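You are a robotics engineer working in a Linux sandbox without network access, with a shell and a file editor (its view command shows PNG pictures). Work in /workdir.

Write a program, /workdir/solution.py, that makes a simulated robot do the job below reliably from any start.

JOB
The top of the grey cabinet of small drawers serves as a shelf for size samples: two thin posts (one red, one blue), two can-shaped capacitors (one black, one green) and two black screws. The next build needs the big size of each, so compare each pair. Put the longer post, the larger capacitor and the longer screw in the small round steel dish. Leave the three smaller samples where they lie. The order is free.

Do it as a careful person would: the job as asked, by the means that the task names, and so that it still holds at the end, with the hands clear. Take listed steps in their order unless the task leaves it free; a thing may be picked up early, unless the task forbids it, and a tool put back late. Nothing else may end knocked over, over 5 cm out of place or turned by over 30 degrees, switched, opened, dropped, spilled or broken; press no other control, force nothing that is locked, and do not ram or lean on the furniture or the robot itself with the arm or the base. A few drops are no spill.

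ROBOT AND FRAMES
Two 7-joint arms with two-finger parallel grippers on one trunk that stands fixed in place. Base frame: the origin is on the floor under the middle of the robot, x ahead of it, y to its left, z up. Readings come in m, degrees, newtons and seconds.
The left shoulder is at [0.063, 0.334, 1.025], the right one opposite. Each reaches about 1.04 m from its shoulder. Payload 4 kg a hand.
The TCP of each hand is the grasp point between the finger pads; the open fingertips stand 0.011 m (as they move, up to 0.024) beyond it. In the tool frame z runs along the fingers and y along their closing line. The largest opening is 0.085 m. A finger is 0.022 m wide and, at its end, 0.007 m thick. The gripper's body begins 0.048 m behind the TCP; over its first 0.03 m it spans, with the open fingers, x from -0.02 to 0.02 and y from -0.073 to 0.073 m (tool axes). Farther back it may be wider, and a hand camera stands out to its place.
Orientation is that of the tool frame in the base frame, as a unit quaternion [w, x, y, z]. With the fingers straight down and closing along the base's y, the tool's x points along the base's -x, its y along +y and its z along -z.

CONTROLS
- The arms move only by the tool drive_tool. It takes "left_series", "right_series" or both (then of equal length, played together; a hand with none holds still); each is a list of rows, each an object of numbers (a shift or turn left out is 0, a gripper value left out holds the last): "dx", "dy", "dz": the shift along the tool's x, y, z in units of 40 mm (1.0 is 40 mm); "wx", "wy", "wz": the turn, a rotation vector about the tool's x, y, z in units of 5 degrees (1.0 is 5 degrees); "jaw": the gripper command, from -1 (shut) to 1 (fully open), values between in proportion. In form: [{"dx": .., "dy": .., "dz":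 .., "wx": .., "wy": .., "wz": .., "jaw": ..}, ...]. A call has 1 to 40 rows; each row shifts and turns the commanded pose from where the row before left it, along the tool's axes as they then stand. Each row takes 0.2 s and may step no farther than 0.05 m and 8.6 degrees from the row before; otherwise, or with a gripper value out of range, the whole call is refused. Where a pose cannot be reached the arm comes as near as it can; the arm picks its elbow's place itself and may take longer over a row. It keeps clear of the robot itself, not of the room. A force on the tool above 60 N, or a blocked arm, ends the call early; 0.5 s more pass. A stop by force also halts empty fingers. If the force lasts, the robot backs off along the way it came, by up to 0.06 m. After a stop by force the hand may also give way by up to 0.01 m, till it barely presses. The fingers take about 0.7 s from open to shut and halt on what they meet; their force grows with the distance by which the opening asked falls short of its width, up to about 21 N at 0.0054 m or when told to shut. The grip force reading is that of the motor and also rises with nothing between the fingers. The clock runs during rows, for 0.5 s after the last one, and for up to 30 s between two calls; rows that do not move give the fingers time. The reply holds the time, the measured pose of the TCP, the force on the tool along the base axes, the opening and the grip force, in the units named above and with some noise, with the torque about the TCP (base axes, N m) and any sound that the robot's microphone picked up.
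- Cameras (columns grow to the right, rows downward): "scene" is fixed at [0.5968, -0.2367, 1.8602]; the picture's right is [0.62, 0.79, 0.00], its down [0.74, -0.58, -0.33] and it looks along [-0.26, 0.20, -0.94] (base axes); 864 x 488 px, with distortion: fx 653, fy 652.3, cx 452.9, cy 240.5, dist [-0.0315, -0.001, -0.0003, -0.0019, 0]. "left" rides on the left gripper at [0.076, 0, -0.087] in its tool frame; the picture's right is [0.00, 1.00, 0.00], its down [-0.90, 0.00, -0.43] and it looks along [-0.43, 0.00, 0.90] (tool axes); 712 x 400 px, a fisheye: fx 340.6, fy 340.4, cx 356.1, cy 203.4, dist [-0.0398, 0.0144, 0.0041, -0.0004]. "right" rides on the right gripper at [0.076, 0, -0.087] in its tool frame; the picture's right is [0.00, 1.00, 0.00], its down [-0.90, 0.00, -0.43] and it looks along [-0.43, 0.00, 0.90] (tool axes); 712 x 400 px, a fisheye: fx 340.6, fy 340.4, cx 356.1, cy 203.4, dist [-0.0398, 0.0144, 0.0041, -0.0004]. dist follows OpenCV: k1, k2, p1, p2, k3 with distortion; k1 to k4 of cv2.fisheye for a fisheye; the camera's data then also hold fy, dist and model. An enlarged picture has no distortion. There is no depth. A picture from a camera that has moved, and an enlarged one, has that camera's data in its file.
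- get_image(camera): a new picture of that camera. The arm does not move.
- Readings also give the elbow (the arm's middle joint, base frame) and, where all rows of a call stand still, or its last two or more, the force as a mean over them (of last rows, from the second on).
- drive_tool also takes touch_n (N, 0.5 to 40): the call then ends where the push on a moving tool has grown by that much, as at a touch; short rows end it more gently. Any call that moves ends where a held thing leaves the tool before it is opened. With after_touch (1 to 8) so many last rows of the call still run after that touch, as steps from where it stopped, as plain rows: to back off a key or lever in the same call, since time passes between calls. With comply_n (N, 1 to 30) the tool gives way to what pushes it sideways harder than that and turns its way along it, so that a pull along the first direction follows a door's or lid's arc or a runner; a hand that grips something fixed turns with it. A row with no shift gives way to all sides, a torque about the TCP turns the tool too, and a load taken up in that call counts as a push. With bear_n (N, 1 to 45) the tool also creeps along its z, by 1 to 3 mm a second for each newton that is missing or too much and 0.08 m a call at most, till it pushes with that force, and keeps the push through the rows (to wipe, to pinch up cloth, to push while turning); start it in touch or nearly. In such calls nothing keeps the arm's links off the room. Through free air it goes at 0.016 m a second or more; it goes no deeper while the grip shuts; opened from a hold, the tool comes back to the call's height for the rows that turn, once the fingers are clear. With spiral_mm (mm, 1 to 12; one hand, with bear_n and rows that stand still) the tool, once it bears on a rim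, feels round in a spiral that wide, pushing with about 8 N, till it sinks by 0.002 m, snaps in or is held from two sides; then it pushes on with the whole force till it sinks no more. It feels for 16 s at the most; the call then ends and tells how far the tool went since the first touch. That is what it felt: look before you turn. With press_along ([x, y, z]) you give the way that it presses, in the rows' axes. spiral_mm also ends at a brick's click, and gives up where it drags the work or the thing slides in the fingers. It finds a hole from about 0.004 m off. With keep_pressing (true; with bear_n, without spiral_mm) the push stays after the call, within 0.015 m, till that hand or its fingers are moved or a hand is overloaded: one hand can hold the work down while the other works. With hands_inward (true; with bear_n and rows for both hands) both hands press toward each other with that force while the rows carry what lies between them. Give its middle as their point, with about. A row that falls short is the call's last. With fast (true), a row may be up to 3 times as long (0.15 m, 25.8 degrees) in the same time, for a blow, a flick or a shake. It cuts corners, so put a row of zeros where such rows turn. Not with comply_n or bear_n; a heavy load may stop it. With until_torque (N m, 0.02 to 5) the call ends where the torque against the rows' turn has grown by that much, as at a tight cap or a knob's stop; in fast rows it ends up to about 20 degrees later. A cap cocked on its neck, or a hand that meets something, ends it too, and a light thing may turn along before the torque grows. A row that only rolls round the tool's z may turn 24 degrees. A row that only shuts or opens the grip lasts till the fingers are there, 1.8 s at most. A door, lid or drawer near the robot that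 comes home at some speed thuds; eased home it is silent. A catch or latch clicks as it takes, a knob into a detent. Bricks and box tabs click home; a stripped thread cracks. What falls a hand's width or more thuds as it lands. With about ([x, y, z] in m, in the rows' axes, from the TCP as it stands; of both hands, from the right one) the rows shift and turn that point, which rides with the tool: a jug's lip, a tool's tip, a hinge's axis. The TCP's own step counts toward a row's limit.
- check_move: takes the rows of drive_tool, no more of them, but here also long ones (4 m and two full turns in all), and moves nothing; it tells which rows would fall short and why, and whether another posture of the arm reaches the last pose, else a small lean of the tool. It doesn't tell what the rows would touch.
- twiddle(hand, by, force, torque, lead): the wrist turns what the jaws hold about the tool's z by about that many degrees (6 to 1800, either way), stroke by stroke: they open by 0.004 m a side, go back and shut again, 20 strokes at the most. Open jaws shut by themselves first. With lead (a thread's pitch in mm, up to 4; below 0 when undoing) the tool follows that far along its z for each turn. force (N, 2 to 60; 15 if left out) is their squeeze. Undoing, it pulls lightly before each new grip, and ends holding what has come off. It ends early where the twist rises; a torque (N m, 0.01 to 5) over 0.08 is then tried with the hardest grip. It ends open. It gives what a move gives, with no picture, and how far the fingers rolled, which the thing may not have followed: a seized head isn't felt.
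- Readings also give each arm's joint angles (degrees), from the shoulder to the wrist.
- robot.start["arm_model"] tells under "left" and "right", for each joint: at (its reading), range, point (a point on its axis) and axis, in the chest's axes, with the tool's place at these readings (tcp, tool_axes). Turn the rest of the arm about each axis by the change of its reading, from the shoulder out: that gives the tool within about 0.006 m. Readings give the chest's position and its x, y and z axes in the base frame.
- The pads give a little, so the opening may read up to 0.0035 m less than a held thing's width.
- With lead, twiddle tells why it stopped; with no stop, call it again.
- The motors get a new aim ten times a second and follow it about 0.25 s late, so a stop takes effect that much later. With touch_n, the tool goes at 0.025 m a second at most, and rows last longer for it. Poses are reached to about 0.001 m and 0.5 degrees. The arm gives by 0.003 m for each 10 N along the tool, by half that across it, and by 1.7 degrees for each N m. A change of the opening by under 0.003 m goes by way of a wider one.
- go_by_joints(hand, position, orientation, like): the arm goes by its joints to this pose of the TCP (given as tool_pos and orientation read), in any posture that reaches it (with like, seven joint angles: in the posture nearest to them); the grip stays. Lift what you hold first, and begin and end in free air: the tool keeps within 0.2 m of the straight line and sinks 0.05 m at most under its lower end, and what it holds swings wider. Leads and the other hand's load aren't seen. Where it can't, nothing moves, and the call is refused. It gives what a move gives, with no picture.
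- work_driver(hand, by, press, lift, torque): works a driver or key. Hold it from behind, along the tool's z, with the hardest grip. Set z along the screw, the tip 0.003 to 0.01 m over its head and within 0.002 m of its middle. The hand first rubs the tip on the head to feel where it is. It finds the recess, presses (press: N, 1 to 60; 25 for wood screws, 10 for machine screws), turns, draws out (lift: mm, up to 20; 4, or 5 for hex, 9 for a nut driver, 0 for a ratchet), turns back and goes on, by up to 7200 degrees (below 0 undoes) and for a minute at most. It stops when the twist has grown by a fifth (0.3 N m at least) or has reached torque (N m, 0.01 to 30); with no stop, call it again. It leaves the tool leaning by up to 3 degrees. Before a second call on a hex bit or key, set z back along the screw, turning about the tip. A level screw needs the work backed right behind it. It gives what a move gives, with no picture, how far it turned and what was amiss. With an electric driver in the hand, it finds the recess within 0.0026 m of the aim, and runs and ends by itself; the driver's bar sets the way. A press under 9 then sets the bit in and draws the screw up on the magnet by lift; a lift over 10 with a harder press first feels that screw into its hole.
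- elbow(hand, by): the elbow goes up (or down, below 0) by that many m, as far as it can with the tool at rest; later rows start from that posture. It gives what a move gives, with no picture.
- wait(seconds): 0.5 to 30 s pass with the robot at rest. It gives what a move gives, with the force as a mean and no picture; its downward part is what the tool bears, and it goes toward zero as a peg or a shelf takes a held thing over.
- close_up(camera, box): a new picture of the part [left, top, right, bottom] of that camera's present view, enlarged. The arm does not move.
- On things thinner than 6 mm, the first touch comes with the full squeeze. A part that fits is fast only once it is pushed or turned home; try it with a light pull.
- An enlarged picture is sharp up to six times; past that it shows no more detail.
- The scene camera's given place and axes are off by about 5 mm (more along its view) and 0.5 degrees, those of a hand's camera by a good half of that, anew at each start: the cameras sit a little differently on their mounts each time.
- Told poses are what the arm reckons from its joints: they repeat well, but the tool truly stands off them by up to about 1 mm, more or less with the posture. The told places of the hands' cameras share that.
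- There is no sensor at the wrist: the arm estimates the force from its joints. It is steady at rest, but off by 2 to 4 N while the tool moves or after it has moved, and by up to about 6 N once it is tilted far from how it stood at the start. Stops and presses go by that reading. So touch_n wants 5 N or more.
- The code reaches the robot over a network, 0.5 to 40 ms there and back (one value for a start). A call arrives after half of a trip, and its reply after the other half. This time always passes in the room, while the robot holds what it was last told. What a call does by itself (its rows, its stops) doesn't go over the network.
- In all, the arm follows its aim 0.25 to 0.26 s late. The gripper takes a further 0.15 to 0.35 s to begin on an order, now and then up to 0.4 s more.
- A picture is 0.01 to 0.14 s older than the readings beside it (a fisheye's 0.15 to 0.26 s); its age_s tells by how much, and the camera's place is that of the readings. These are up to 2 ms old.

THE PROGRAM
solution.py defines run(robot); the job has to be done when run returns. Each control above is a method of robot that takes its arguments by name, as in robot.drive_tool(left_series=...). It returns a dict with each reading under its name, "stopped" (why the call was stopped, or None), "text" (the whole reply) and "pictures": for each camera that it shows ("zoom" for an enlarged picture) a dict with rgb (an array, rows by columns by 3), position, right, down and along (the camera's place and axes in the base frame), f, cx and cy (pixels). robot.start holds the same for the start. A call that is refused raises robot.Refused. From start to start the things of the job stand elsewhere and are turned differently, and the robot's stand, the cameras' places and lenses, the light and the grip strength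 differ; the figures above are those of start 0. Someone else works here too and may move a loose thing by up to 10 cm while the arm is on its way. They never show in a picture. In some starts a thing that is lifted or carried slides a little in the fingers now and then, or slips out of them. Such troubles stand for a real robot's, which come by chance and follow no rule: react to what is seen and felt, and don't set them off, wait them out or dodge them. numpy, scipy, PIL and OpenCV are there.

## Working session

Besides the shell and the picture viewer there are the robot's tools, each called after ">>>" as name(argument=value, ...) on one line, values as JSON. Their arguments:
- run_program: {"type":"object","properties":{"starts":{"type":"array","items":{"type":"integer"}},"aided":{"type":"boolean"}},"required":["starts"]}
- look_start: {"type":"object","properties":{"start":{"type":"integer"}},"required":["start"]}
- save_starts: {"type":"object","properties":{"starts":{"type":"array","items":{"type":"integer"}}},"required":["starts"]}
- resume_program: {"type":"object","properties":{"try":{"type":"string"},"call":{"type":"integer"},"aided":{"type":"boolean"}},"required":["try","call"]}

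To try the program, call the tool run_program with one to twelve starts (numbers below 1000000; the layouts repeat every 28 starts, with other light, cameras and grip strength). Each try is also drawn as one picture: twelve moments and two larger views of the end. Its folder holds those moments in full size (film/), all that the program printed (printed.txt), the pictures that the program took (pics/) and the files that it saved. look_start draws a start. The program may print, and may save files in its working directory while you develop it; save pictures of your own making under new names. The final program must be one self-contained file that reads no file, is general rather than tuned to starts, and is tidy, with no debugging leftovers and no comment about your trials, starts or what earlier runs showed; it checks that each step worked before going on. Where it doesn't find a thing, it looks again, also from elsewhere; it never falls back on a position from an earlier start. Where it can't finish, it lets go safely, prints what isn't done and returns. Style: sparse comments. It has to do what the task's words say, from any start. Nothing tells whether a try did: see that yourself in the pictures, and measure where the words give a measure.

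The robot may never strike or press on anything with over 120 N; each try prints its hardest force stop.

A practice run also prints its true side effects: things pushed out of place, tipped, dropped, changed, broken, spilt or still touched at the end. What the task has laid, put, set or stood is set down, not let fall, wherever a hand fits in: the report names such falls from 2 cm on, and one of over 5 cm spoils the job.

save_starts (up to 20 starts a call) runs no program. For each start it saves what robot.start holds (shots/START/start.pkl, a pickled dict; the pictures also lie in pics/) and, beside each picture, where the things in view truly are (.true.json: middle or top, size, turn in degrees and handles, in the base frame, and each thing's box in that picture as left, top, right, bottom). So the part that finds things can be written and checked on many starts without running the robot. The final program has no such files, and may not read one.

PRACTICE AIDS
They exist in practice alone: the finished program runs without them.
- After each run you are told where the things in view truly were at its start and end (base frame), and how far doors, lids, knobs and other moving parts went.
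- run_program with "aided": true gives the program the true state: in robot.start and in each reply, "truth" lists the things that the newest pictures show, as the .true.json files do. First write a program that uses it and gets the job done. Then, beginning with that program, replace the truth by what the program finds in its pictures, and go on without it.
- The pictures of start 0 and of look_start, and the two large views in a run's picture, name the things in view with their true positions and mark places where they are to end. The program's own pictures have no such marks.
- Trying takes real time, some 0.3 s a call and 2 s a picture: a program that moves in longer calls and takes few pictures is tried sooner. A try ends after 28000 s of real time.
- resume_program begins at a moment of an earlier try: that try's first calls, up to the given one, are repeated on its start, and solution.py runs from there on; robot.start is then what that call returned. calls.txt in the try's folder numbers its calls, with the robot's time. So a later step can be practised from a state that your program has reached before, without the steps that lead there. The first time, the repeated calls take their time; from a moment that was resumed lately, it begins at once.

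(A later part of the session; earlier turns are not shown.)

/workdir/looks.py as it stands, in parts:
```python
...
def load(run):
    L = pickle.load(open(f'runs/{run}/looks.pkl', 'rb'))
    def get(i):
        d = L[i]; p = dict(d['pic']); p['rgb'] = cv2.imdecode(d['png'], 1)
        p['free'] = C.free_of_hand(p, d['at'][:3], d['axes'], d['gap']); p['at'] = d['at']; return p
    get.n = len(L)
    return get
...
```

>>> run_program(starts=[72,73,74,75,76,77,78,79,80,81])

```text
start 72: the program ran to its end; ended at 192 s after 114 calls; force stops 0; side effects: none; picture: runs/031_start72/film.png
truly, at the start (base frame, m): long standoff middle [0.541, -0.028, 1.053], turned -90.0 degrees; steel parts dish middle [0.606, 0.217, 0.759], turned -154.0 degrees; large capacitor middle [0.542, -0.121, 1.056], turned -90.0 degrees; long screw middle [0.541, -0.224, 1.053], turned -90.0 degrees; ferrite ring middle [0.51, -0.184, 0.983], turned -84.0 degrees; landing skid middle [0.536, 0.013, 0.984], turned -86.0 degrees; plug cover middle [0.51, -0.29, 0.985], turned -100.0 degrees; small capacitor middle [0.601, -0.177, 1.054], turned -90.0 degrees; SKIDS drawer middle [0.564, -0.004, 0.999], slid to 0.0 (shut 0.0, open 0.125); FERRITES drawer middle [0.564, -0.198, 0.999], slid to 0.0 (shut 0.0, open 0.125); plug cover middle [0.536, -0.288, 0.985], turned -80.0 degrees; SPACERS drawer middle [0.564, -0.101, 0.999], slid to 0.0 (shut 0.0, open 0.125); short standoff middle [0.601, -0.08, 1.053], turned -90.0 degrees; PLUG CAPS drawer middle [0.564, -0.295, 0.999], slid to 0.0 (shut 0.0, open 0.125); CAPS 470 drawer middle [0.564, -0.004, 0.926], slid to 0.0 (shut 0.0, open 0.125); WASHERS drawer middle [0.564, -0.198, 0.926], slid to 0.0 (shut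 0.0, open 0.125)
truly, at the end (base frame, m): long standoff middle [0.595, 0.218, 0.757], turned -90.0 degrees; steel parts dish middle [0.606, 0.217, 0.759], turned -154.0 degrees; large capacitor middle [0.607, 0.216, 0.76], turned -90.0 degrees; long screw middle [0.62, 0.219, 0.756], turned -88.0 degrees; plug cover middle [0.51, -0.29, 0.985], turned -100.0 degrees; PLUG CAPS drawer middle [0.564, -0.296, 0.999], slid to 0.0 (shut 0.0, open 0.125); GROMMETS drawer middle [0.564, -0.296, 0.926], slid to 0.0 (shut 0.0, open 0.125); ferrite ring middle [0.51, -0.184, 0.983], turned -84.0 degrees; FERRITES drawer middle [0.564, -0.199, 0.999], slid to 0.0 (shut 0.0, open 0.125); small capacitor middle [0.601, -0.177, 1.054], turned -90.0 degrees; POSTS 35 drawer middle [0.564, -0.296, 0.853], slid to 0.0 (shut 0.0, open 0.125); WASHERS drawer middle [0.564, -0.199, 0.926], slid to 0.0 (shut 0.0, open 0.125)
truly, parts that move: SKIDS drawer slides from 0 (shut) to 125 (open) mm: 0 at the start, 0 to 0 on the way, 0 at the end; FERRITES drawer slides from 0 (shut) to 125 (open) mm: 0 at the start, 0 to 0 on the way, 0 at the end; SPACERS drawer slides from 0 (shut) to 125 (open) mm: 0 at the start, 0 to 0 on the way, 0 at the end; PLUG CAPS drawer slides from 0 (shut) to 125 (open) mm: 0 at the start, 0 to 0 on the way, 0 at the end; CAPS 470 drawer slides from 0 (shut) to 125 (open) mm: 0 at the start, 0 to 0 on the way, 0 at the end; WASHERS drawer slides from 0 (shut) to 125 (open) mm: 0 at the start, 0 to 0 on the way, 0 at the end; CAPS 1000 drawer slides from 0 (shut) to 125 (open) mm: 0 at the start, 0 to 0 on the way, 0 at the end; GROMMETS drawer slides from 0 (shut) to 125 (open) mm: 0 at the start, 0 to 0 on the way, 0 at the end
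post: blue 37 x 6 mm against red 21 x 5 mm
screw: black 32 x 3 mm against black 11 x 3 mm
capacitor: green 22 x 11 mm against black 14 x 7 mm
the post left the fingers
the screw left the fingers
all three are in the dish

start 73: the program ran to its end; ended at 146 s after 85 calls; force stops 0; side effects: none; picture: runs/031_start73/film.png
truly, at the start (base frame, m): long standoff middle [0.541, 0.022, 1.053], turned -90.0 degrees; steel parts dish middle [0.461, 0.371, 0.759], turned 72.0 degrees; large capacitor middle [0.542, -0.071, 1.056], turned -90.0 degrees; long screw middle [0.541, -0.174, 1.053], turned -90.0 degrees; ferrite ring middle [0.51, -0.134, 0.983], turned -84.0 degrees; small capacitor middle [0.601, -0.127, 1.054], turned -90.0 degrees; short standoff middle [0.601, -0.03, 1.053], turned -90.0 degrees; FERRITES drawer middle [0.564, -0.149, 0.999], slid to 0.0 (shut 0.0, open 0.125); SPACERS drawer middle [0.564, -0.052, 0.999], slid to 0.0 (shut 0.0, open 0.125); plug cover middle [0.51, -0.24, 0.985], turned -100.0 degrees; landing skid middle [0.536, 0.063, 0.984], turned -86.0 degrees; SKIDS drawer middle [0.564, 0.045, 0.999], slid to 0.0 (shut 0.0, open 0.125); PLUG CAPS drawer middle [0.564, -0.246, 0.999], slid to 0.0 (shut 0.0, open 0.125); WASHERS drawer middle [0.564, -0.149, 0.926], slid to 0.0 (shut 0.0, open 0.125); CAPS 1000 drawer middle [0.564, -0.052, 0.926], slid to 0.0 (shut 0.0, open 0.125); CAPS 470 drawer middle [0.564, 0.045, 0.926], slid to 0.0 (shut 0.0, open 0.125)
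truly, at the end (base frame, m): long standoff middle [0.448, 0.373, 0.757], turned -89.0 degrees; steel parts dish middle [0.463, 0.371, 0.759], turned 72.0 degrees; large capacitor middle [0.463, 0.372, 0.76], turned -90.0 degrees; long screw middle [0.472, 0.372, 0.757], turned -89.0 degrees; plug cover middle [0.51, -0.24, 0.985], turned -100.0 degrees; PLUG CAPS drawer middle [0.564, -0.246, 0.999], slid to 0.0 (shut 0.0, open 0.125); GROMMETS drawer middle [0.564, -0.246, 0.926], slid to 0.0 (shut 0.0, open 0.125); ferrite ring middle [0.51, -0.134, 0.983], turned -84.0 degrees; FERRITES drawer middle [0.564, -0.149, 0.999], slid to 0.0 (shut 0.0, open 0.125)
truly, parts that move: FERRITES drawer slides from 0 (shut) to 125 (open) mm: 0 at the start, 0 to 0 on the way, 0 at the end; SPACERS drawer slides from 0 (shut) to 125 (open) mm: 0 at the start, 0 to 0 on the way, 0 at the end; SKIDS drawer slides from 0 (shut) to 125 (open) mm: 0 at the start, 0 to 0 on the way, 0 at the end; PLUG CAPS drawer slides from 0 (shut) to 125 (open) mm: 0 at the start, 0 to 0 on the way, 0 at the end; WASHERS drawer slides from 0 (shut) to 125 (open) mm: 0 at the start, 0 to 0 on the way, 0 at the end; CAPS 1000 drawer slides from 0 (shut) to 125 (open) mm: 0 at the start, 0 to 0 on the way, 0 at the end; CAPS 470 drawer slides from 0 (shut) to 125 (open) mm: 0 at the start, 0 to 0 on the way, 0 at the end; GROMMETS drawer slides from 0 (shut) to 125 (open) mm: 0 at the start, 0 to 0 on the way, 0 at the end
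post: blue 38 x 6 mm against red 21 x 5 mm
screw: black 33 x 4 mm against black 11 x 3 mm
capacitor: green 22 x 11 mm against black 16 x 8 mm
all three are in the dish

start 74: the program ran to its end; ended at 144 s after 85 calls; force stops 0; side effects: none; picture: runs/031_start74/film.png
truly, at the start (base frame, m): long standoff middle [0.541, 0.022, 1.053], turned -90.0 degrees; steel parts dish middle [0.528, 0.285, 0.759], turned 103.0 degrees; large capacitor middle [0.542, -0.071, 1.056], turned -90.0 degrees; long screw middle [0.541, -0.174, 1.053], turned -90.0 degrees; ferrite ring middle [0.51, -0.134, 0.983], turned -84.0 degrees; plug cover middle [0.51, -0.24, 0.985], turned -100.0 degrees; small capacitor middle [0.601, -0.127, 1.054], turned -90.0 degrees; short screw middle [0.601, -0.223, 1.053], turned -90.0 degrees; landing skid middle [0.536, 0.063, 0.984], turned -86.0 degrees; FERRITES drawer middle [0.564, -0.149, 0.999], slid to 0.0 (shut 0.0, open 0.125); SKIDS drawer middle [0.564, 0.045, 0.999], slid to 0.0 (shut 0.0, open 0.125); PLUG CAPS drawer middle [0.564, -0.246, 0.999], slid to 0.0 (shut 0.0, open 0.125); short standoff middle [0.601, -0.03, 1.053], turned -90.0 degrees; SPACERS drawer middle [0.564, -0.052, 0.999], slid to 0.0 (shut 0.0, open 0.125); WASHERS drawer middle [0.564, -0.149, 0.926], slid to 0.0 (shut 0.0, open 0.125); CAPS 470 drawer middle [0.564, 0.045, 0.926], slid to 0.0 (shut 0.0, open 0.125)
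truly, at the end (base frame, m): long standoff middle [0.517, 0.282, 0.757], turned -90.0 degrees; steel parts dish middle [0.528, 0.285, 0.759], turned 103.0 degrees; large capacitor middle [0.528, 0.283, 0.76], turned -90.0 degrees; long screw middle [0.541, 0.285, 0.757], turned -89.0 degrees; plug cover middle [0.51, -0.24, 0.985], turned -100.0 degrees; PLUG CAPS drawer middle [0.564, -0.246, 0.999], slid to 0.0 (shut 0.0, open 0.125); short screw middle [0.601, -0.223, 1.053], turned -90.0 degrees; GROMMETS drawer middle [0.564, -0.246, 0.926], slid to 0.0 (shut 0.0, open 0.125); ferrite ring middle [0.51, -0.134, 0.983], turned -84.0 degrees; FERRITES drawer middle [0.564, -0.149, 0.999], slid to 0.0 (shut 0.0, open 0.125)
truly, parts that move: FERRITES drawer slides from 0 (shut) to 125 (open) mm: 0 at the start, 0 to 0 on the way, 0 at the end; SKIDS drawer slides from 0 (shut) to 125 (open) mm: 0 at the start, 0 to 0 on the way, 0 at the end; PLUG CAPS drawer slides from 0 (shut) to 125 (open) mm: 0 at the start, 0 to 0 on the way, 0 at the end; SPACERS drawer slides from 0 (shut) to 125 (open) mm: 0 at the start, 0 to 0 on the way, 0 at the end; WASHERS drawer slides from 0 (shut) to 125 (open) mm: 0 at the start, 0 to 0 on the way, 0 at the end; CAPS 470 drawer slides from 0 (shut) to 125 (open) mm: 0 at the start, 0 to 0 on the way, 0 at the end; GROMMETS drawer slides from 0 (shut) to 125 (open) mm: 0 at the start, 0 to 0 on the way, 0 at the end; CAPS 1000 drawer slides from 0 (shut) to 125 (open) mm: 0 at the start, 0 to 0 on the way, 0 at the end
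post: blue 38 x 6 mm against red 21 x 4 mm
screw: black 32 x 3 mm against black 11 x 3 mm
capacitor: green 22 x 11 mm against black 19 x 6 mm
all three are in the dish

start 75: the program ran to its end; ended at 145 s after 85 calls; force stops 0; side effects: none; picture: runs/031_start75/film.png
truly, at the start (base frame, m): long standoff middle [0.541, 0.022, 1.053], turned -90.0 degrees; steel parts dish middle [0.507, 0.337, 0.759], turned -163.0 degrees; large capacitor middle [0.542, -0.071, 1.056], turned -90.0 degrees; long screw middle [0.541, -0.174, 1.053], turned -90.0 degrees; ferrite ring middle [0.51, -0.134, 0.983], turned -84.0 degrees; small capacitor middle [0.601, -0.127, 1.054], turned -90.0 degrees; FERRITES drawer middle [0.564, -0.149, 0.999], slid to 0.0 (shut 0.0, open 0.125); short standoff middle [0.601, -0.03, 1.053], turned -90.0 degrees; SPACERS drawer middle [0.564, -0.052, 0.999], slid to 0.0 (shut 0.0, open 0.125); plug cover middle [0.51, -0.24, 0.985], turned -100.0 degrees; plug cover middle [0.536, -0.238, 0.985], turned -80.0 degrees; PLUG CAPS drawer middle [0.564, -0.246, 0.999], slid to 0.0 (shut 0.0, open 0.125); landing skid middle [0.536, 0.063, 0.984], turned -86.0 degrees; SKIDS drawer middle [0.564, 0.045, 0.999], slid to 0.0 (shut 0.0, open 0.125); WASHERS drawer middle [0.564, -0.149, 0.926], slid to 0.0 (shut 0.0, open 0.125); CAPS 1000 drawer middle [0.564, -0.052, 0.926], slid to 0.0 (shut 0.0, open 0.125)
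truly, at the end (base frame, m): long standoff middle [0.496, 0.337, 0.757], turned -90.0 degrees; steel parts dish middle [0.507, 0.337, 0.759], turned -163.0 degrees; large capacitor middle [0.507, 0.339, 0.76], turned -89.0 degrees; long screw middle [0.52, 0.338, 0.757], turned -89.0 degrees; plug cover middle [0.51, -0.24, 0.985], turned -100.0 degrees; PLUG CAPS drawer middle [0.564, -0.246, 0.999], slid to 0.0 (shut 0.0, open 0.125); GROMMETS drawer middle [0.564, -0.246, 0.926], slid to 0.0 (shut 0.0, open 0.125); ferrite ring middle [0.51, -0.134, 0.983], turned -84.0 degrees; FERRITES drawer middle [0.564, -0.149, 0.999], slid to 0.0 (shut 0.0, open 0.125)
truly, parts that move: FERRITES drawer slides from 0 (shut) to 125 (open) mm: 0 at the start, 0 to 0 on the way, 0 at the end; SPACERS drawer slides from 0 (shut) to 125 (open) mm: 0 at the start, 0 to 0 on the way, 0 at the end; PLUG CAPS drawer slides from 0 (shut) to 125 (open) mm: 0 at the start, 0 to 0 on the way, 0 at the end; SKIDS drawer slides from 0 (shut) to 125 (open) mm: 0 at the start, 0 to 0 on the way, 0 at the end; WASHERS drawer slides from 0 (shut) to 125 (open) mm: 0 at the start, 0 to 0 on the way, 0 at the end; CAPS 1000 drawer slides from 0 (shut) to 125 (open) mm: 0 at the start, 0 to 0 on the way, 0 at the end; CAPS 470 drawer slides from 0 (shut) to 125 (open) mm: 0 at the start, 0 to 0 on the way, 0 at the end; GROMMETS drawer slides from 0 (shut) to 125 (open) mm: 0 at the start, 0 to 0 on the way, 0 at the end
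post: blue 38 x 6 mm against red 21 x 5 mm
screw: black 33 x 4 mm against black 12 x 3 mm
capacitor: green 22 x 11 mm against black 15 x 7 mm
all three are in the dish

start 76: the program ran to its end; ended at 143 s after 85 calls; force stops 0; side effects: none; picture: runs/031_start76/film.png
truly, at the start (base frame, m): long standoff middle [0.491, -0.028, 1.053], turned -90.0 degrees; steel parts dish middle [0.459, 0.271, 0.759], turned 110.0 degrees; large capacitor middle [0.492, -0.121, 1.056], turned -90.0 degrees; long screw middle [0.491, -0.224, 1.053], turned -90.0 degrees; ferrite ring middle [0.46, -0.184, 0.983], turned -84.0 degrees; landing skid middle [0.486, 0.013, 0.984], turned -86.0 degrees; small capacitor middle [0.551, -0.177, 1.054], turned -90.0 degrees; SKIDS drawer middle [0.514, -0.005, 0.999], slid to 0.0 (shut 0.0, open 0.125); plug cover middle [0.46, -0.29, 0.985], turned -100.0 degrees; FERRITES drawer middle [0.514, -0.199, 0.999], slid to 0.0 (shut 0.0, open 0.125); short standoff middle [0.551, -0.08, 1.053], turned -90.0 degrees; SPACERS drawer middle [0.514, -0.102, 0.999], slid to 0.0 (shut 0.0, open 0.125); PLUG CAPS drawer middle [0.514, -0.296, 0.999], slid to 0.0 (shut 0.0, open 0.125); CAPS 470 drawer middle [0.514, -0.005, 0.926], slid to 0.0 (shut 0.0, open 0.125); WASHERS drawer middle [0.514, -0.199, 0.926], slid to 0.0 (shut 0.0, open 0.125); CAPS 1000 drawer middle [0.514, -0.102, 0.926], slid to 0.0 (shut 0.0, open 0.125)
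truly, at the end (base frame, m): long standoff middle [0.447, 0.269, 0.757], turned -90.0 degrees; steel parts dish middle [0.459, 0.271, 0.759], turned 110.0 degrees; large capacitor middle [0.461, 0.271, 0.76], turned -91.0 degrees; long screw middle [0.473, 0.272, 0.757], turned -88.0 degrees; plug cover middle [0.46, -0.29, 0.985], turned -100.0 degrees; PLUG CAPS drawer middle [0.514, -0.296, 0.999], slid to 0.0 (shut 0.0, open 0.125); short screw middle [0.551, -0.273, 1.053], turned -90.0 degrees; GROMMETS drawer middle [0.514, -0.296, 0.926], slid to 0.0 (shut 0.0, open 0.125); ferrite ring middle [0.46, -0.184, 0.983], turned -84.0 degrees; FERRITES drawer middle [0.514, -0.199, 0.999], slid to 0.0 (shut 0.0, open 0.125); small capacitor middle [0.551, -0.177, 1.054], turned -90.0 degrees; POSTS 35 drawer middle [0.514, -0.296, 0.853], slid to 0.0 (shut 0.0, open 0.125); WASHERS drawer middle [0.514, -0.199, 0.926], slid to 0.0 (shut 0.0, open 0.125)
truly, parts that move: SKIDS drawer slides from 0 (shut) to 125 (open) mm: 0 at the start, 0 to 0 on the way, 0 at the end; FERRITES drawer slides from 0 (shut) to 125 (open) mm: 0 at the start, 0 to 0 on the way, 0 at the end; SPACERS drawer slides from 0 (shut) to 125 (open) mm: 0 at the start, 0 to 0 on the way, 0 at the end; PLUG CAPS drawer slides from 0 (shut) to 125 (open) mm: 0 at the start, 0 to 0 on the way, 0 at the end; CAPS 470 drawer slides from 0 (shut) to 125 (open) mm: 0 at the start, 0 to 0 on the way, 0 at the end; WASHERS drawer slides from 0 (shut) to 125 (open) mm: 0 at the start, 0 to 0 on the way, 0 at the end; CAPS 1000 drawer slides from 0 (shut) to 125 (open) mm: 0 at the start, 0 to 0 on the way, 0 at the end; GROMMETS drawer slides from 0 (shut) to 125 (open) mm: 0 at the start, 0 to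 0 on the way, 0 at the end
post: blue 37 x 6 mm against red 20 x 4 mm
screw: black 32 x 4 mm against black 11 x 3 mm
capacitor: green 22 x 10 mm against black 20 x 7 mm
all three are in the dish

start 77: the program ran to its end; ended at 511 s after 305 calls; force stops 0; side effects: long standoff on the floor; picture: runs/031_start77/film.png
truly, at the start (base frame, m): long standoff middle [0.541, -0.078, 1.053], turned -90.0 degrees; steel parts dish middle [0.573, 0.12, 0.759], turned -78.0 degrees; large capacitor middle [0.542, -0.171, 1.056], turned -90.0 degrees; long screw middle [0.541, -0.274, 1.053], turned -90.0 degrees; landing skid middle [0.51, -0.046, 0.984], turned -91.0 degrees; landing skid middle [0.536, -0.037, 0.984], turned -86.0 degrees; ferrite ring middle [0.51, -0.234, 0.983], turned -84.0 degrees; SKIDS drawer middle [0.564, -0.055, 0.999], slid to 0.0 (shut 0.0, open 0.125); small capacitor middle [0.601, -0.227, 1.054], turned -90.0 degrees; plug cover middle [0.51, -0.34, 0.985], turned -100.0 degrees; FERRITES drawer middle [0.564, -0.249, 0.999], slid to 0.0 (shut 0.0, open 0.125); SPACERS drawer middle [0.564, -0.152, 0.999], slid to 0.0 (shut 0.0, open 0.125); short standoff middle [0.601, -0.13, 1.053], turned -90.0 degrees; plug cover middle [0.536, -0.338, 0.985], turned -80.0 degrees; PLUG CAPS drawer middle [0.564, -0.346, 0.999], slid to 0.0 (shut 0.0, open 0.125); CAPS 470 drawer middle [0.564, -0.055, 0.926], slid to 0.0 (shut 0.0, open 0.125)
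truly, at the end (base frame, m): steel parts dish middle [0.573, 0.12, 0.759], turned -78.0 degrees; large capacitor middle [0.574, 0.117, 0.76], turned -90.0 degrees; long screw middle [0.588, 0.119, 0.757], turned -90.0 degrees; plug cover middle [0.51, -0.34, 0.985], turned -100.0 degrees; PLUG CAPS drawer middle [0.564, -0.346, 0.999], slid to 0.0 (shut 0.0, open 0.125); ferrite ring middle [0.51, -0.234, 0.983], turned -84.0 degrees; GROMMETS drawer middle [0.564, -0.346, 0.926], slid to 0.0 (shut 0.0, open 0.125); FERRITES drawer middle [0.564, -0.249, 0.999], slid to 0.0 (shut 0.0, open 0.125); small capacitor middle [0.601, -0.227, 1.054], turned -90.0 degrees; WASHERS drawer middle [0.564, -0.249, 0.926], slid to 0.0 (shut 0.0, open 0.125); POSTS 35 drawer middle [0.564, -0.346, 0.853], slid to 0.0 (shut 0.0, open 0.125); SPACERS drawer middle [0.564, -0.152, 0.999], slid to 0.0 (shut 0.0, open 0.125); short standoff middle [0.601, -0.13, 1.053], turned -90.0 degrees; POSTS 20 drawer middle [0.564, -0.249, 0.853], slid to 0.0 (shut 0.0, open 0.125)
truly, parts that move: SKIDS drawer slides from 0 (shut) to 125 (open) mm: 0 at the start, 0 to 0 on the way, 0 at the end; FERRITES drawer slides from 0 (shut) to 125 (open) mm: 0 at the start, 0 to 0 on the way, 0 at the end; SPACERS drawer slides from 0 (shut) to 125 (open) mm: 0 at the start, 0 to 0 on the way, 0 at the end; PLUG CAPS drawer slides from 0 (shut) to 125 (open) mm: 0 at the start, 0 to 0 on the way, 0 at the end; CAPS 470 drawer slides from 0 (shut) to 125 (open) mm: 0 at the start, 0 to 0 on the way, 0 at the end; WASHERS drawer slides from 0 (shut) to 125 (open) mm: 0 at the start, 0 to 0 on the way, 0 at the end; CAPS 1000 drawer slides from 0 (shut) to 125 (open) mm: 0 at the start, 0 to 0 on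 the way, 0 at the end; GROMMETS drawer slides from 0 (shut) to 125 (open) mm: 0 at the start, 0 to 0 on the way, 0 at the end
post: blue 37 x 6 mm against red 21 x 5 mm
screw: black 32 x 3 mm against black 11 x 3 mm
capacitor: green 21 x 10 mm against black 14 x 7 mm
the post is not to be seen
the post is not to be seen
the post is not to be seen
not done: no bigger post seen in the dish

start 78: the program ran to its end; ended at 139 s after 85 calls; force stops 0; side effects: none; picture: runs/031_start78/film.png
truly, at the start (base frame, m): long standoff middle [0.441, 0.022, 1.053], turned -90.0 degrees; steel parts dish middle [0.394, 0.192, 0.759], turned -21.0 degrees; large capacitor middle [0.442, -0.071, 1.056], turned -90.0 degrees; long screw middle [0.441, -0.174, 1.053], turned -90.0 degrees; small capacitor middle [0.501, -0.127, 1.054], turned -90.0 degrees; short screw middle [0.501, -0.223, 1.053], turned -90.0 degrees; landing skid middle [0.41, 0.054, 0.984], turned -91.0 degrees; SKIDS drawer middle [0.464, 0.045, 0.999], slid to 0.0 (shut 0.0, open 0.125); FERRITES drawer middle [0.464, -0.149, 0.999], slid to 0.0 (shut 0.0, open 0.125); plug cover middle [0.41, -0.24, 0.985], turned -100.0 degrees; short standoff middle [0.501, -0.03, 1.053], turned -90.0 degrees; PLUG CAPS drawer middle [0.464, -0.246, 0.999], slid to 0.0 (shut 0.0, open 0.125); SPACERS drawer middle [0.464, -0.052, 0.999], slid to 0.0 (shut 0.0, open 0.125); CAPS 470 drawer middle [0.464, 0.045, 0.926], slid to 0.0 (shut 0.0, open 0.125); WASHERS drawer middle [0.464, -0.149, 0.926], slid to 0.0 (shut 0.0, open 0.125); GROMMETS drawer middle [0.464, -0.246, 0.926], slid to 0.0 (shut 0.0, open 0.125)
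truly, at the end (base frame, m): long standoff middle [0.381, 0.19, 0.757], turned -90.0 degrees; steel parts dish middle [0.394, 0.192, 0.759], turned -21.0 degrees; large capacitor middle [0.394, 0.191, 0.76], turned -90.0 degrees; long screw middle [0.405, 0.193, 0.757], turned -89.0 degrees; PLUG CAPS drawer middle [0.464, -0.246, 0.999], slid to 0.0 (shut 0.0, open 0.125); short screw middle [0.501, -0.223, 1.053], turned -90.0 degrees; GROMMETS drawer middle [0.464, -0.246, 0.926], slid to 0.0 (shut 0.0, open 0.125); FERRITES drawer middle [0.464, -0.149, 0.999], slid to 0.0 (shut 0.0, open 0.125); small capacitor middle [0.501, -0.127, 1.054], turned -90.0 degrees; POSTS 35 drawer middle [0.464, -0.246, 0.853], slid to 0.0 (shut 0.0, open 0.125); WASHERS drawer middle [0.464, -0.149, 0.926], slid to 0.0 (shut 0.0, open 0.125)
truly, parts that move: SKIDS drawer slides from 0 (shut) to 125 (open) mm: 0 at the start, 0 to 0 on the way, 0 at the end; FERRITES drawer slides from 0 (shut) to 125 (open) mm: 0 at the start, 0 to 0 on the way, 0 at the end; PLUG CAPS drawer slides from 0 (shut) to 125 (open) mm: 0 at the start, 0 to 0 on the way, 0 at the end; SPACERS drawer slides from 0 (shut) to 125 (open) mm: 0 at the start, 0 to 0 on the way, 0 at the end; CAPS 470 drawer slides from 0 (shut) to 125 (open) mm: 0 at the start, 0 to 0 on the way, 0 at the end; WASHERS drawer slides from 0 (shut) to 125 (open) mm: 0 at the start, 0 to 0 on the way, 0 at the end; GROMMETS drawer slides from 0 (shut) to 125 (open) mm: 0 at the start, 0 to 0 on the way, 0 at the end; CAPS 1000 drawer slides from 0 (shut) to 125 (open) mm: 0 at the start, 0 to 0 on the way, 0 at the end
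post: blue 38 x 6 mm against red 21 x 5 mm
screw: black 33 x 4 mm against black 12 x 3 mm
capacitor: green 22 x 11 mm against black 20 x 7 mm
all three are in the dish

start 79: the program ran to its end; ended at 143 s after 85 calls; force stops 0; side effects: none; picture: runs/031_start79/film.png
truly, at the start (base frame, m): long standoff middle [0.491, -0.028, 1.053], turned -90.0 degrees; steel parts dish middle [0.549, 0.12, 0.759], turned -105.0 degrees; large capacitor middle [0.492, -0.121, 1.056], turned -90.0 degrees; long screw middle [0.491, -0.224, 1.053], turned -90.0 degrees; ferrite ring middle [0.46, -0.184, 0.983], turned -84.0 degrees; small capacitor middle [0.551, -0.177, 1.054], turned -90.0 degrees; short standoff middle [0.551, -0.08, 1.053], turned -90.0 degrees; FERRITES drawer middle [0.514, -0.199, 0.999], slid to 0.0 (shut 0.0, open 0.125); SPACERS drawer middle [0.514, -0.102, 0.999], slid to 0.0 (shut 0.0, open 0.125); short screw middle [0.551, -0.273, 1.053], turned -90.0 degrees; plug cover middle [0.46, -0.29, 0.985], turned -100.0 degrees; PLUG CAPS drawer middle [0.514, -0.296, 0.999], slid to 0.0 (shut 0.0, open 0.125); SKIDS drawer middle [0.514, -0.005, 0.999], slid to 0.0 (shut 0.0, open 0.125); WASHERS drawer middle [0.514, -0.199, 0.926], slid to 0.0 (shut 0.0, open 0.125); CAPS 1000 drawer middle [0.514, -0.102, 0.926], slid to 0.0 (shut 0.0, open 0.125); GROMMETS drawer middle [0.514, -0.296, 0.926], slid to 0.0 (shut 0.0, open 0.125)
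truly, at the end (base frame, m): long standoff middle [0.538, 0.119, 0.757], turned -90.0 degrees; steel parts dish middle [0.549, 0.12, 0.759], turned -105.0 degrees; large capacitor middle [0.551, 0.117, 0.76], turned -90.0 degrees; long screw middle [0.563, 0.119, 0.757], turned -89.0 degrees; plug cover middle [0.46, -0.29, 0.985], turned -100.0 degrees; PLUG CAPS drawer middle [0.514, -0.296, 0.999], slid to 0.0 (shut 0.0, open 0.125); short screw middle [0.551, -0.273, 1.053], turned -90.0 degrees; GROMMETS drawer middle [0.514, -0.296, 0.926], slid to 0.0 (shut 0.0, open 0.125); ferrite ring middle [0.46, -0.184, 0.983], turned -84.0 degrees; FERRITES drawer middle [0.514, -0.199, 0.999], slid to 0.0 (shut 0.0, open 0.125); small capacitor middle [0.551, -0.177, 1.054], turned -90.0 degrees; POSTS 35 drawer middle [0.514, -0.296, 0.853], slid to 0.0 (shut 0.0, open 0.125); WASHERS drawer middle [0.514, -0.199, 0.926], slid to 0.0 (shut 0.0, open 0.125)
truly, parts that move: FERRITES drawer slides from 0 (shut) to 125 (open) mm: 0 at the start, 0 to 0 on the way, 0 at the end; SPACERS drawer slides from 0 (shut) to 125 (open) mm: 0 at the start, 0 to 0 on the way, 0 at the end; PLUG CAPS drawer slides from 0 (shut) to 125 (open) mm: 0 at the start, 0 to 0 on the way, 0 at the end; SKIDS drawer slides from 0 (shut) to 125 (open) mm: 0 at the start, 0 to 0 on the way, 0 at the end; WASHERS drawer slides from 0 (shut) to 125 (open) mm: 0 at the start, 0 to 0 on the way, 0 at the end; CAPS 1000 drawer slides from 0 (shut) to 125 (open) mm: 0 at the start, 0 to 0 on the way, 0 at the end; GROMMETS drawer slides from 0 (shut) to 125 (open) mm: 0 at the start, 0 to 0 on the way, 0 at the end; CAPS 470 drawer slides from 0 (shut) to 125 (open) mm: 0 at the start, 0 to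 0 on the way, 0 at the end
post: blue 37 x 6 mm against red 21 x 5 mm
screw: black 33 x 3 mm against black 12 x 3 mm
capacitor: green 22 x 11 mm against black 14 x 8 mm
all three are in the dish

start 80: the program ran to its end; ended at 152 s after 94 calls; force stops 0; side effects: none; picture: runs/031_start80/film.png
truly, at the start (base frame, m): long standoff middle [0.441, -0.028, 1.053], turned -90.0 degrees; steel parts dish middle [0.469, 0.124, 0.759], turned 169.0 degrees; large capacitor middle [0.442, -0.121, 1.056], turned -90.0 degrees; long screw middle [0.441, -0.224, 1.053], turned -90.0 degrees; small capacitor middle [0.501, -0.177, 1.054], turned -90.0 degrees; short standoff middle [0.501, -0.08, 1.053], turned -90.0 degrees; FERRITES drawer middle [0.464, -0.199, 0.999], slid to 0.0 (shut 0.0, open 0.125); SPACERS drawer middle [0.464, -0.102, 0.999], slid to 0.0 (shut 0.0, open 0.125); landing skid middle [0.41, 0.004, 0.984], turned -91.0 degrees; SKIDS drawer middle [0.464, -0.005, 0.999], slid to 0.0 (shut 0.0, open 0.125); plug cover middle [0.41, -0.29, 0.985], turned -100.0 degrees; PLUG CAPS drawer middle [0.464, -0.296, 0.999], slid to 0.0 (shut 0.0, open 0.125); WASHERS drawer middle [0.464, -0.199, 0.926], slid to 0.0 (shut 0.0, open 0.125); CAPS 1000 drawer middle [0.464, -0.102, 0.926], slid to 0.0 (shut 0.0, open 0.125); CAPS 470 drawer middle [0.464, -0.005, 0.926], slid to 0.0 (shut 0.0, open 0.125); small parts cabinet middle [0.47, -0.15, 0.9], turned -90.0 degrees
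truly, at the end (base frame, m): long standoff middle [0.458, 0.128, 0.757], turned -90.0 degrees; steel parts dish middle [0.469, 0.124, 0.759], turned 169.0 degrees; large capacitor middle [0.47, 0.123, 0.76], turned -90.0 degrees; long screw middle [0.483, 0.125, 0.757], turned -90.0 degrees; PLUG CAPS drawer middle [0.464, -0.296, 0.999], slid to 0.0 (shut 0.0, open 0.125); short screw middle [0.501, -0.273, 1.053], turned -90.0 degrees; GROMMETS drawer middle [0.464, -0.296, 0.926], slid to 0.0 (shut 0.0, open 0.125); FERRITES drawer middle [0.464, -0.199, 0.999], slid to 0.0 (shut 0.0, open 0.125); small capacitor middle [0.501, -0.177, 1.054], turned -90.0 degrees; POSTS 35 drawer middle [0.464, -0.296, 0.853], slid to 0.0 (shut 0.0, open 0.125); WASHERS drawer middle [0.464, -0.199, 0.926], slid to 0.0 (shut 0.0, open 0.125); SPACERS drawer middle [0.464, -0.102, 0.999], slid to 0.0 (shut 0.0, open 0.125); POSTS 20 drawer middle [0.464, -0.199, 0.853], slid to 0.0 (shut 0.0, open 0.125)
truly, parts that move: FERRITES drawer slides from 0 (shut) to 125 (open) mm: 0 at the start, 0 to 0 on the way, 0 at the end; SPACERS drawer slides from 0 (shut) to 125 (open) mm: 0 at the start, 0 to 0 on the way, 0 at the end; SKIDS drawer slides from 0 (shut) to 125 (open) mm: 0 at the start, 0 to 0 on the way, 0 at the end; PLUG CAPS drawer slides from 0 (shut) to 125 (open) mm: 0 at the start, 0 to 0 on the way, 0 at the end; WASHERS drawer slides from 0 (shut) to 125 (open) mm: 0 at the start, 0 to 0 on the way, 0 at the end; CAPS 1000 drawer slides from 0 (shut) to 125 (open) mm: 0 at the start, 0 to 0 on the way, 0 at the end; CAPS 470 drawer slides from 0 (shut) to 125 (open) mm: 0 at the start, 0 to 0 on the way, 0 at the end; GROMMETS drawer slides from 0 (shut) to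 125 (open) mm: 0 at the start, 0 to 0 on the way, 0 at the end
post: blue 37 x 6 mm against red 21 x 5 mm
screw: black 32 x 3 mm against black 11 x 3 mm
capacitor: green 22 x 11 mm against black 14 x 7 mm
all three are in the dish

start 81: the program ran to its end; ended at 159 s after 94 calls; force stops 0; side effects: none; picture: runs/031_start81/film.png
truly, at the start (base frame, m): long standoff middle [0.491, -0.028, 1.053], turned -90.0 degrees; steel parts dish middle [0.423, 0.21, 0.759], turned -121.0 degrees; large capacitor middle [0.492, -0.121, 1.056], turned -90.0 degrees; long screw middle [0.491, -0.224, 1.053], turned -90.0 degrees; small capacitor middle [0.551, -0.177, 1.054], turned -90.0 degrees; FERRITES drawer middle [0.514, -0.199, 0.999], slid to 0.0 (shut 0.0, open 0.125); plug cover middle [0.46, -0.29, 0.985], turned -100.0 degrees; short screw middle [0.551, -0.273, 1.053], turned -90.0 degrees; short standoff middle [0.551, -0.08, 1.053], turned -90.0 degrees; SPACERS drawer middle [0.514, -0.102, 0.999], slid to 0.0 (shut 0.0, open 0.125); SKIDS drawer middle [0.514, -0.005, 0.999], slid to 0.0 (shut 0.0, open 0.125); PLUG CAPS drawer middle [0.514, -0.296, 0.999], slid to 0.0 (shut 0.0, open 0.125); WASHERS drawer middle [0.514, -0.199, 0.926], slid to 0.0 (shut 0.0, open 0.125); CAPS 1000 drawer middle [0.514, -0.102, 0.926], slid to 0.0 (shut 0.0, open 0.125); CAPS 470 drawer middle [0.514, -0.005, 0.926], slid to 0.0 (shut 0.0, open 0.125); GROMMETS drawer middle [0.514, -0.296, 0.926], slid to 0.0 (shut 0.0, open 0.125)
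truly, at the end (base frame, m): long standoff middle [0.411, 0.209, 0.757], turned -89.0 degrees; steel parts dish middle [0.424, 0.21, 0.759], turned -121.0 degrees; large capacitor middle [0.424, 0.21, 0.76], turned -90.0 degrees; long screw middle [0.436, 0.211, 0.757], turned -89.0 degrees; plug cover middle [0.46, -0.29, 0.985], turned -100.0 degrees; PLUG CAPS drawer middle [0.514, -0.296, 0.999], slid to 0.0 (shut 0.0, open 0.125); short screw middle [0.551, -0.273, 1.053], turned -90.0 degrees; GROMMETS drawer middle [0.514, -0.296, 0.926], slid to 0.0 (shut 0.0, open 0.125); FERRITES drawer middle [0.514, -0.199, 0.999], slid to 0.0 (shut 0.0, open 0.125); small capacitor middle [0.551, -0.177, 1.054], turned -90.0 degrees; POSTS 35 drawer middle [0.514, -0.296, 0.853], slid to 0.0 (shut 0.0, open 0.125); WASHERS drawer middle [0.514, -0.199, 0.926], slid to 0.0 (shut 0.0, open 0.125)
truly, parts that move: FERRITES drawer slides from 0 (shut) to 125 (open) mm: 0 at the start, 0 to 0 on the way, 0 at the end; SPACERS drawer slides from 0 (shut) to 125 (open) mm: 0 at the start, 0 to 0 on the way, 0 at the end; SKIDS drawer slides from 0 (shut) to 125 (open) mm: 0 at the start, 0 to 0 on the way, 0 at the end; PLUG CAPS drawer slides from 0 (shut) to 125 (open) mm: 0 at the start, 0 to 0 on the way, 0 at the end; WASHERS drawer slides from 0 (shut) to 125 (open) mm: 0 at the start, 0 to 0 on the way, 0 at the end; CAPS 1000 drawer slides from 0 (shut) to 125 (open) mm: 0 at the start, 0 to 0 on the way, 0 at the end; CAPS 470 drawer slides from 0 (shut) to 125 (open) mm: 0 at the start, 0 to 0 on the way, 0 at the end; GROMMETS drawer slides from 0 (shut) to 125 (open) mm: 0 at the start, 0 to 0 on the way, 0 at the end
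post: blue 37 x 6 mm against red 21 x 5 mm
screw: black 32 x 3 mm against black 11 x 3 mm
capacitor: green 22 x 10 mm against black 14 x 7 mm
all three are in the dish
```

View /workdir/runs/031_start77/film.png

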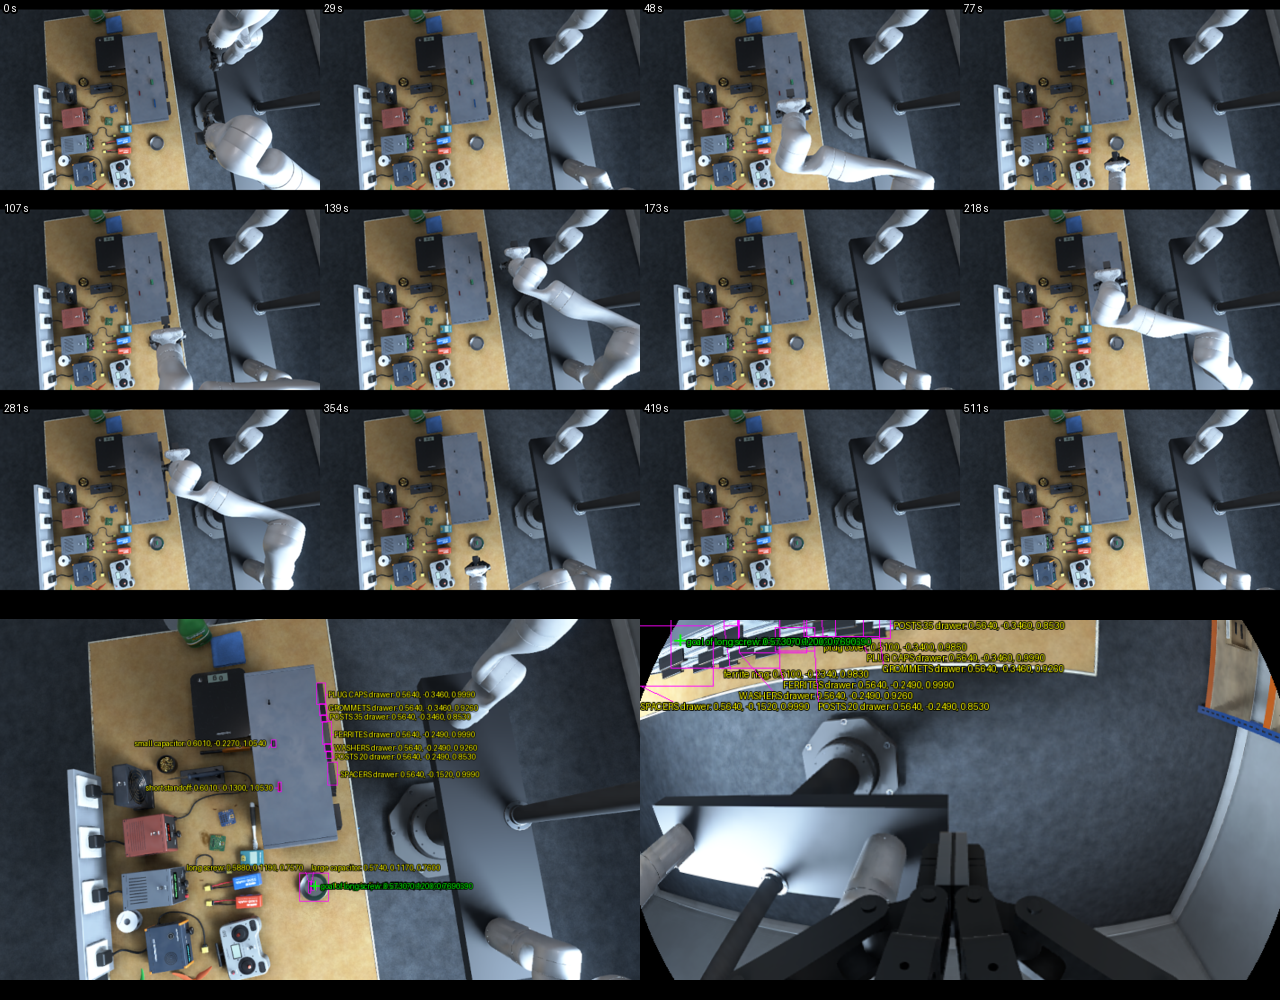

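```bash
cd /workdir && head -30 runs/031_start77/calls.txt; ls runs/031_start77/pics | head -40; cat /tmp/sheet.py
```

```text
1 9.8 s drive_tool
2 17.6 s drive_tool
3 17.6 s close_up
4 17.7 s close_up
5 19.5 s drive_tool
6 19.5 s close_up
7 23.2 s drive_tool
8 23.2 s close_up
9 26.8 s drive_tool
10 29.0 s go_by_joints
11 31.0 s drive_tool
12 36.0 s drive_tool
13 36.0 s close_up
14 36.1 s close_up
15 38.4 s drive_tool
16 38.4 s close_up
17 42.5 s drive_tool
18 42.5 s close_up
19 45.7 s drive_tool
20 45.7 s close_up
21 47.7 s drive_tool
22 50.1 s drive_tool
23 50.1 s close_up
24 52.6 s drive_tool
25 52.6 s close_up
26 55.5 s drive_tool
27 55.5 s close_up
28 58.3 s drive_tool
29 58.3 s close_up
30 62.7 s drive_tool
000_left.json
000_left.png
000_right.json
000_right.png
000_scene.json
000_scene.png
005_zoom.json
005_zoom.png
006_zoom.json
006_zoom.png
008_zoom.json
008_zoom.png
011_zoom.json
011_zoom.png
018_zoom.json
018_zoom.png
019_zoom.json
019_zoom.png
021_zoom.json
021_zoom.png
024_zoom.json
024_zoom.png
026_zoom.json
026_zoom.png
030_zoom.json
030_zoom.png
032_zoom.json
032_zoom.png
035_zoom.json
035_zoom.png
037_zoom.json
037_zoom.png
040_zoom.json
040_zoom.png
042_zoom.json
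042_zoom.png
045_zoom.json
045_zoom.png
047_zoom.json
047_zoom.png
import sys,glob,cv2,numpy as np
d=sys.argv[1]; a=int(sys.argv[2]); b=int(sys.argv[3])
fs=sorted(glob.glob(d+'/pics/*zoom.png'))[a:b]
ims=[]
for f in fs:
    im=cv2.imread(f); h,w=im.shape[:2]; s=min(500/w,380/h); im=cv2.resize(im,None,fx=s,fy=s)
    c=np.zeros((380,500,3),np.uint8); c[:im.shape[0],:im.shape[1]]=im
    cv2.putText(c,f.split('/')[-1],(5,20),0,0.6,(0,255,255),2); ims.append(c)
while len(ims)%3: ims.append(np.zeros_like(ims[0]))
cv2.imwrite('/tmp/sheet.png',np.vstack([np.hstack(ims[i:i+3]) for i in range(0,len(ims),3)]))
```

```bash
cd /workdir && cp solution.py final_b.py && python3 /tmp/sheet.py runs/031_start77 3 12 && python3 - <<'E'
import json
for n in ('021','024','026'):
    d=json.load(open(f'/workdir/runs/031_start77/pics/{n}_zoom.json')); print(n, {k:d[k] for k in d if k in('position','age_s','time_s')})
E
```

```text
021 {'position': [0.5171, 0.1757, 1.0487], 'age_s': 0.203}
024 {'position': [0.5427, -0.0537, 1.2285], 'age_s': 0.209}
026 {'position': [0.541, -0.1032, 1.2089], 'age_s': 0.217}
```

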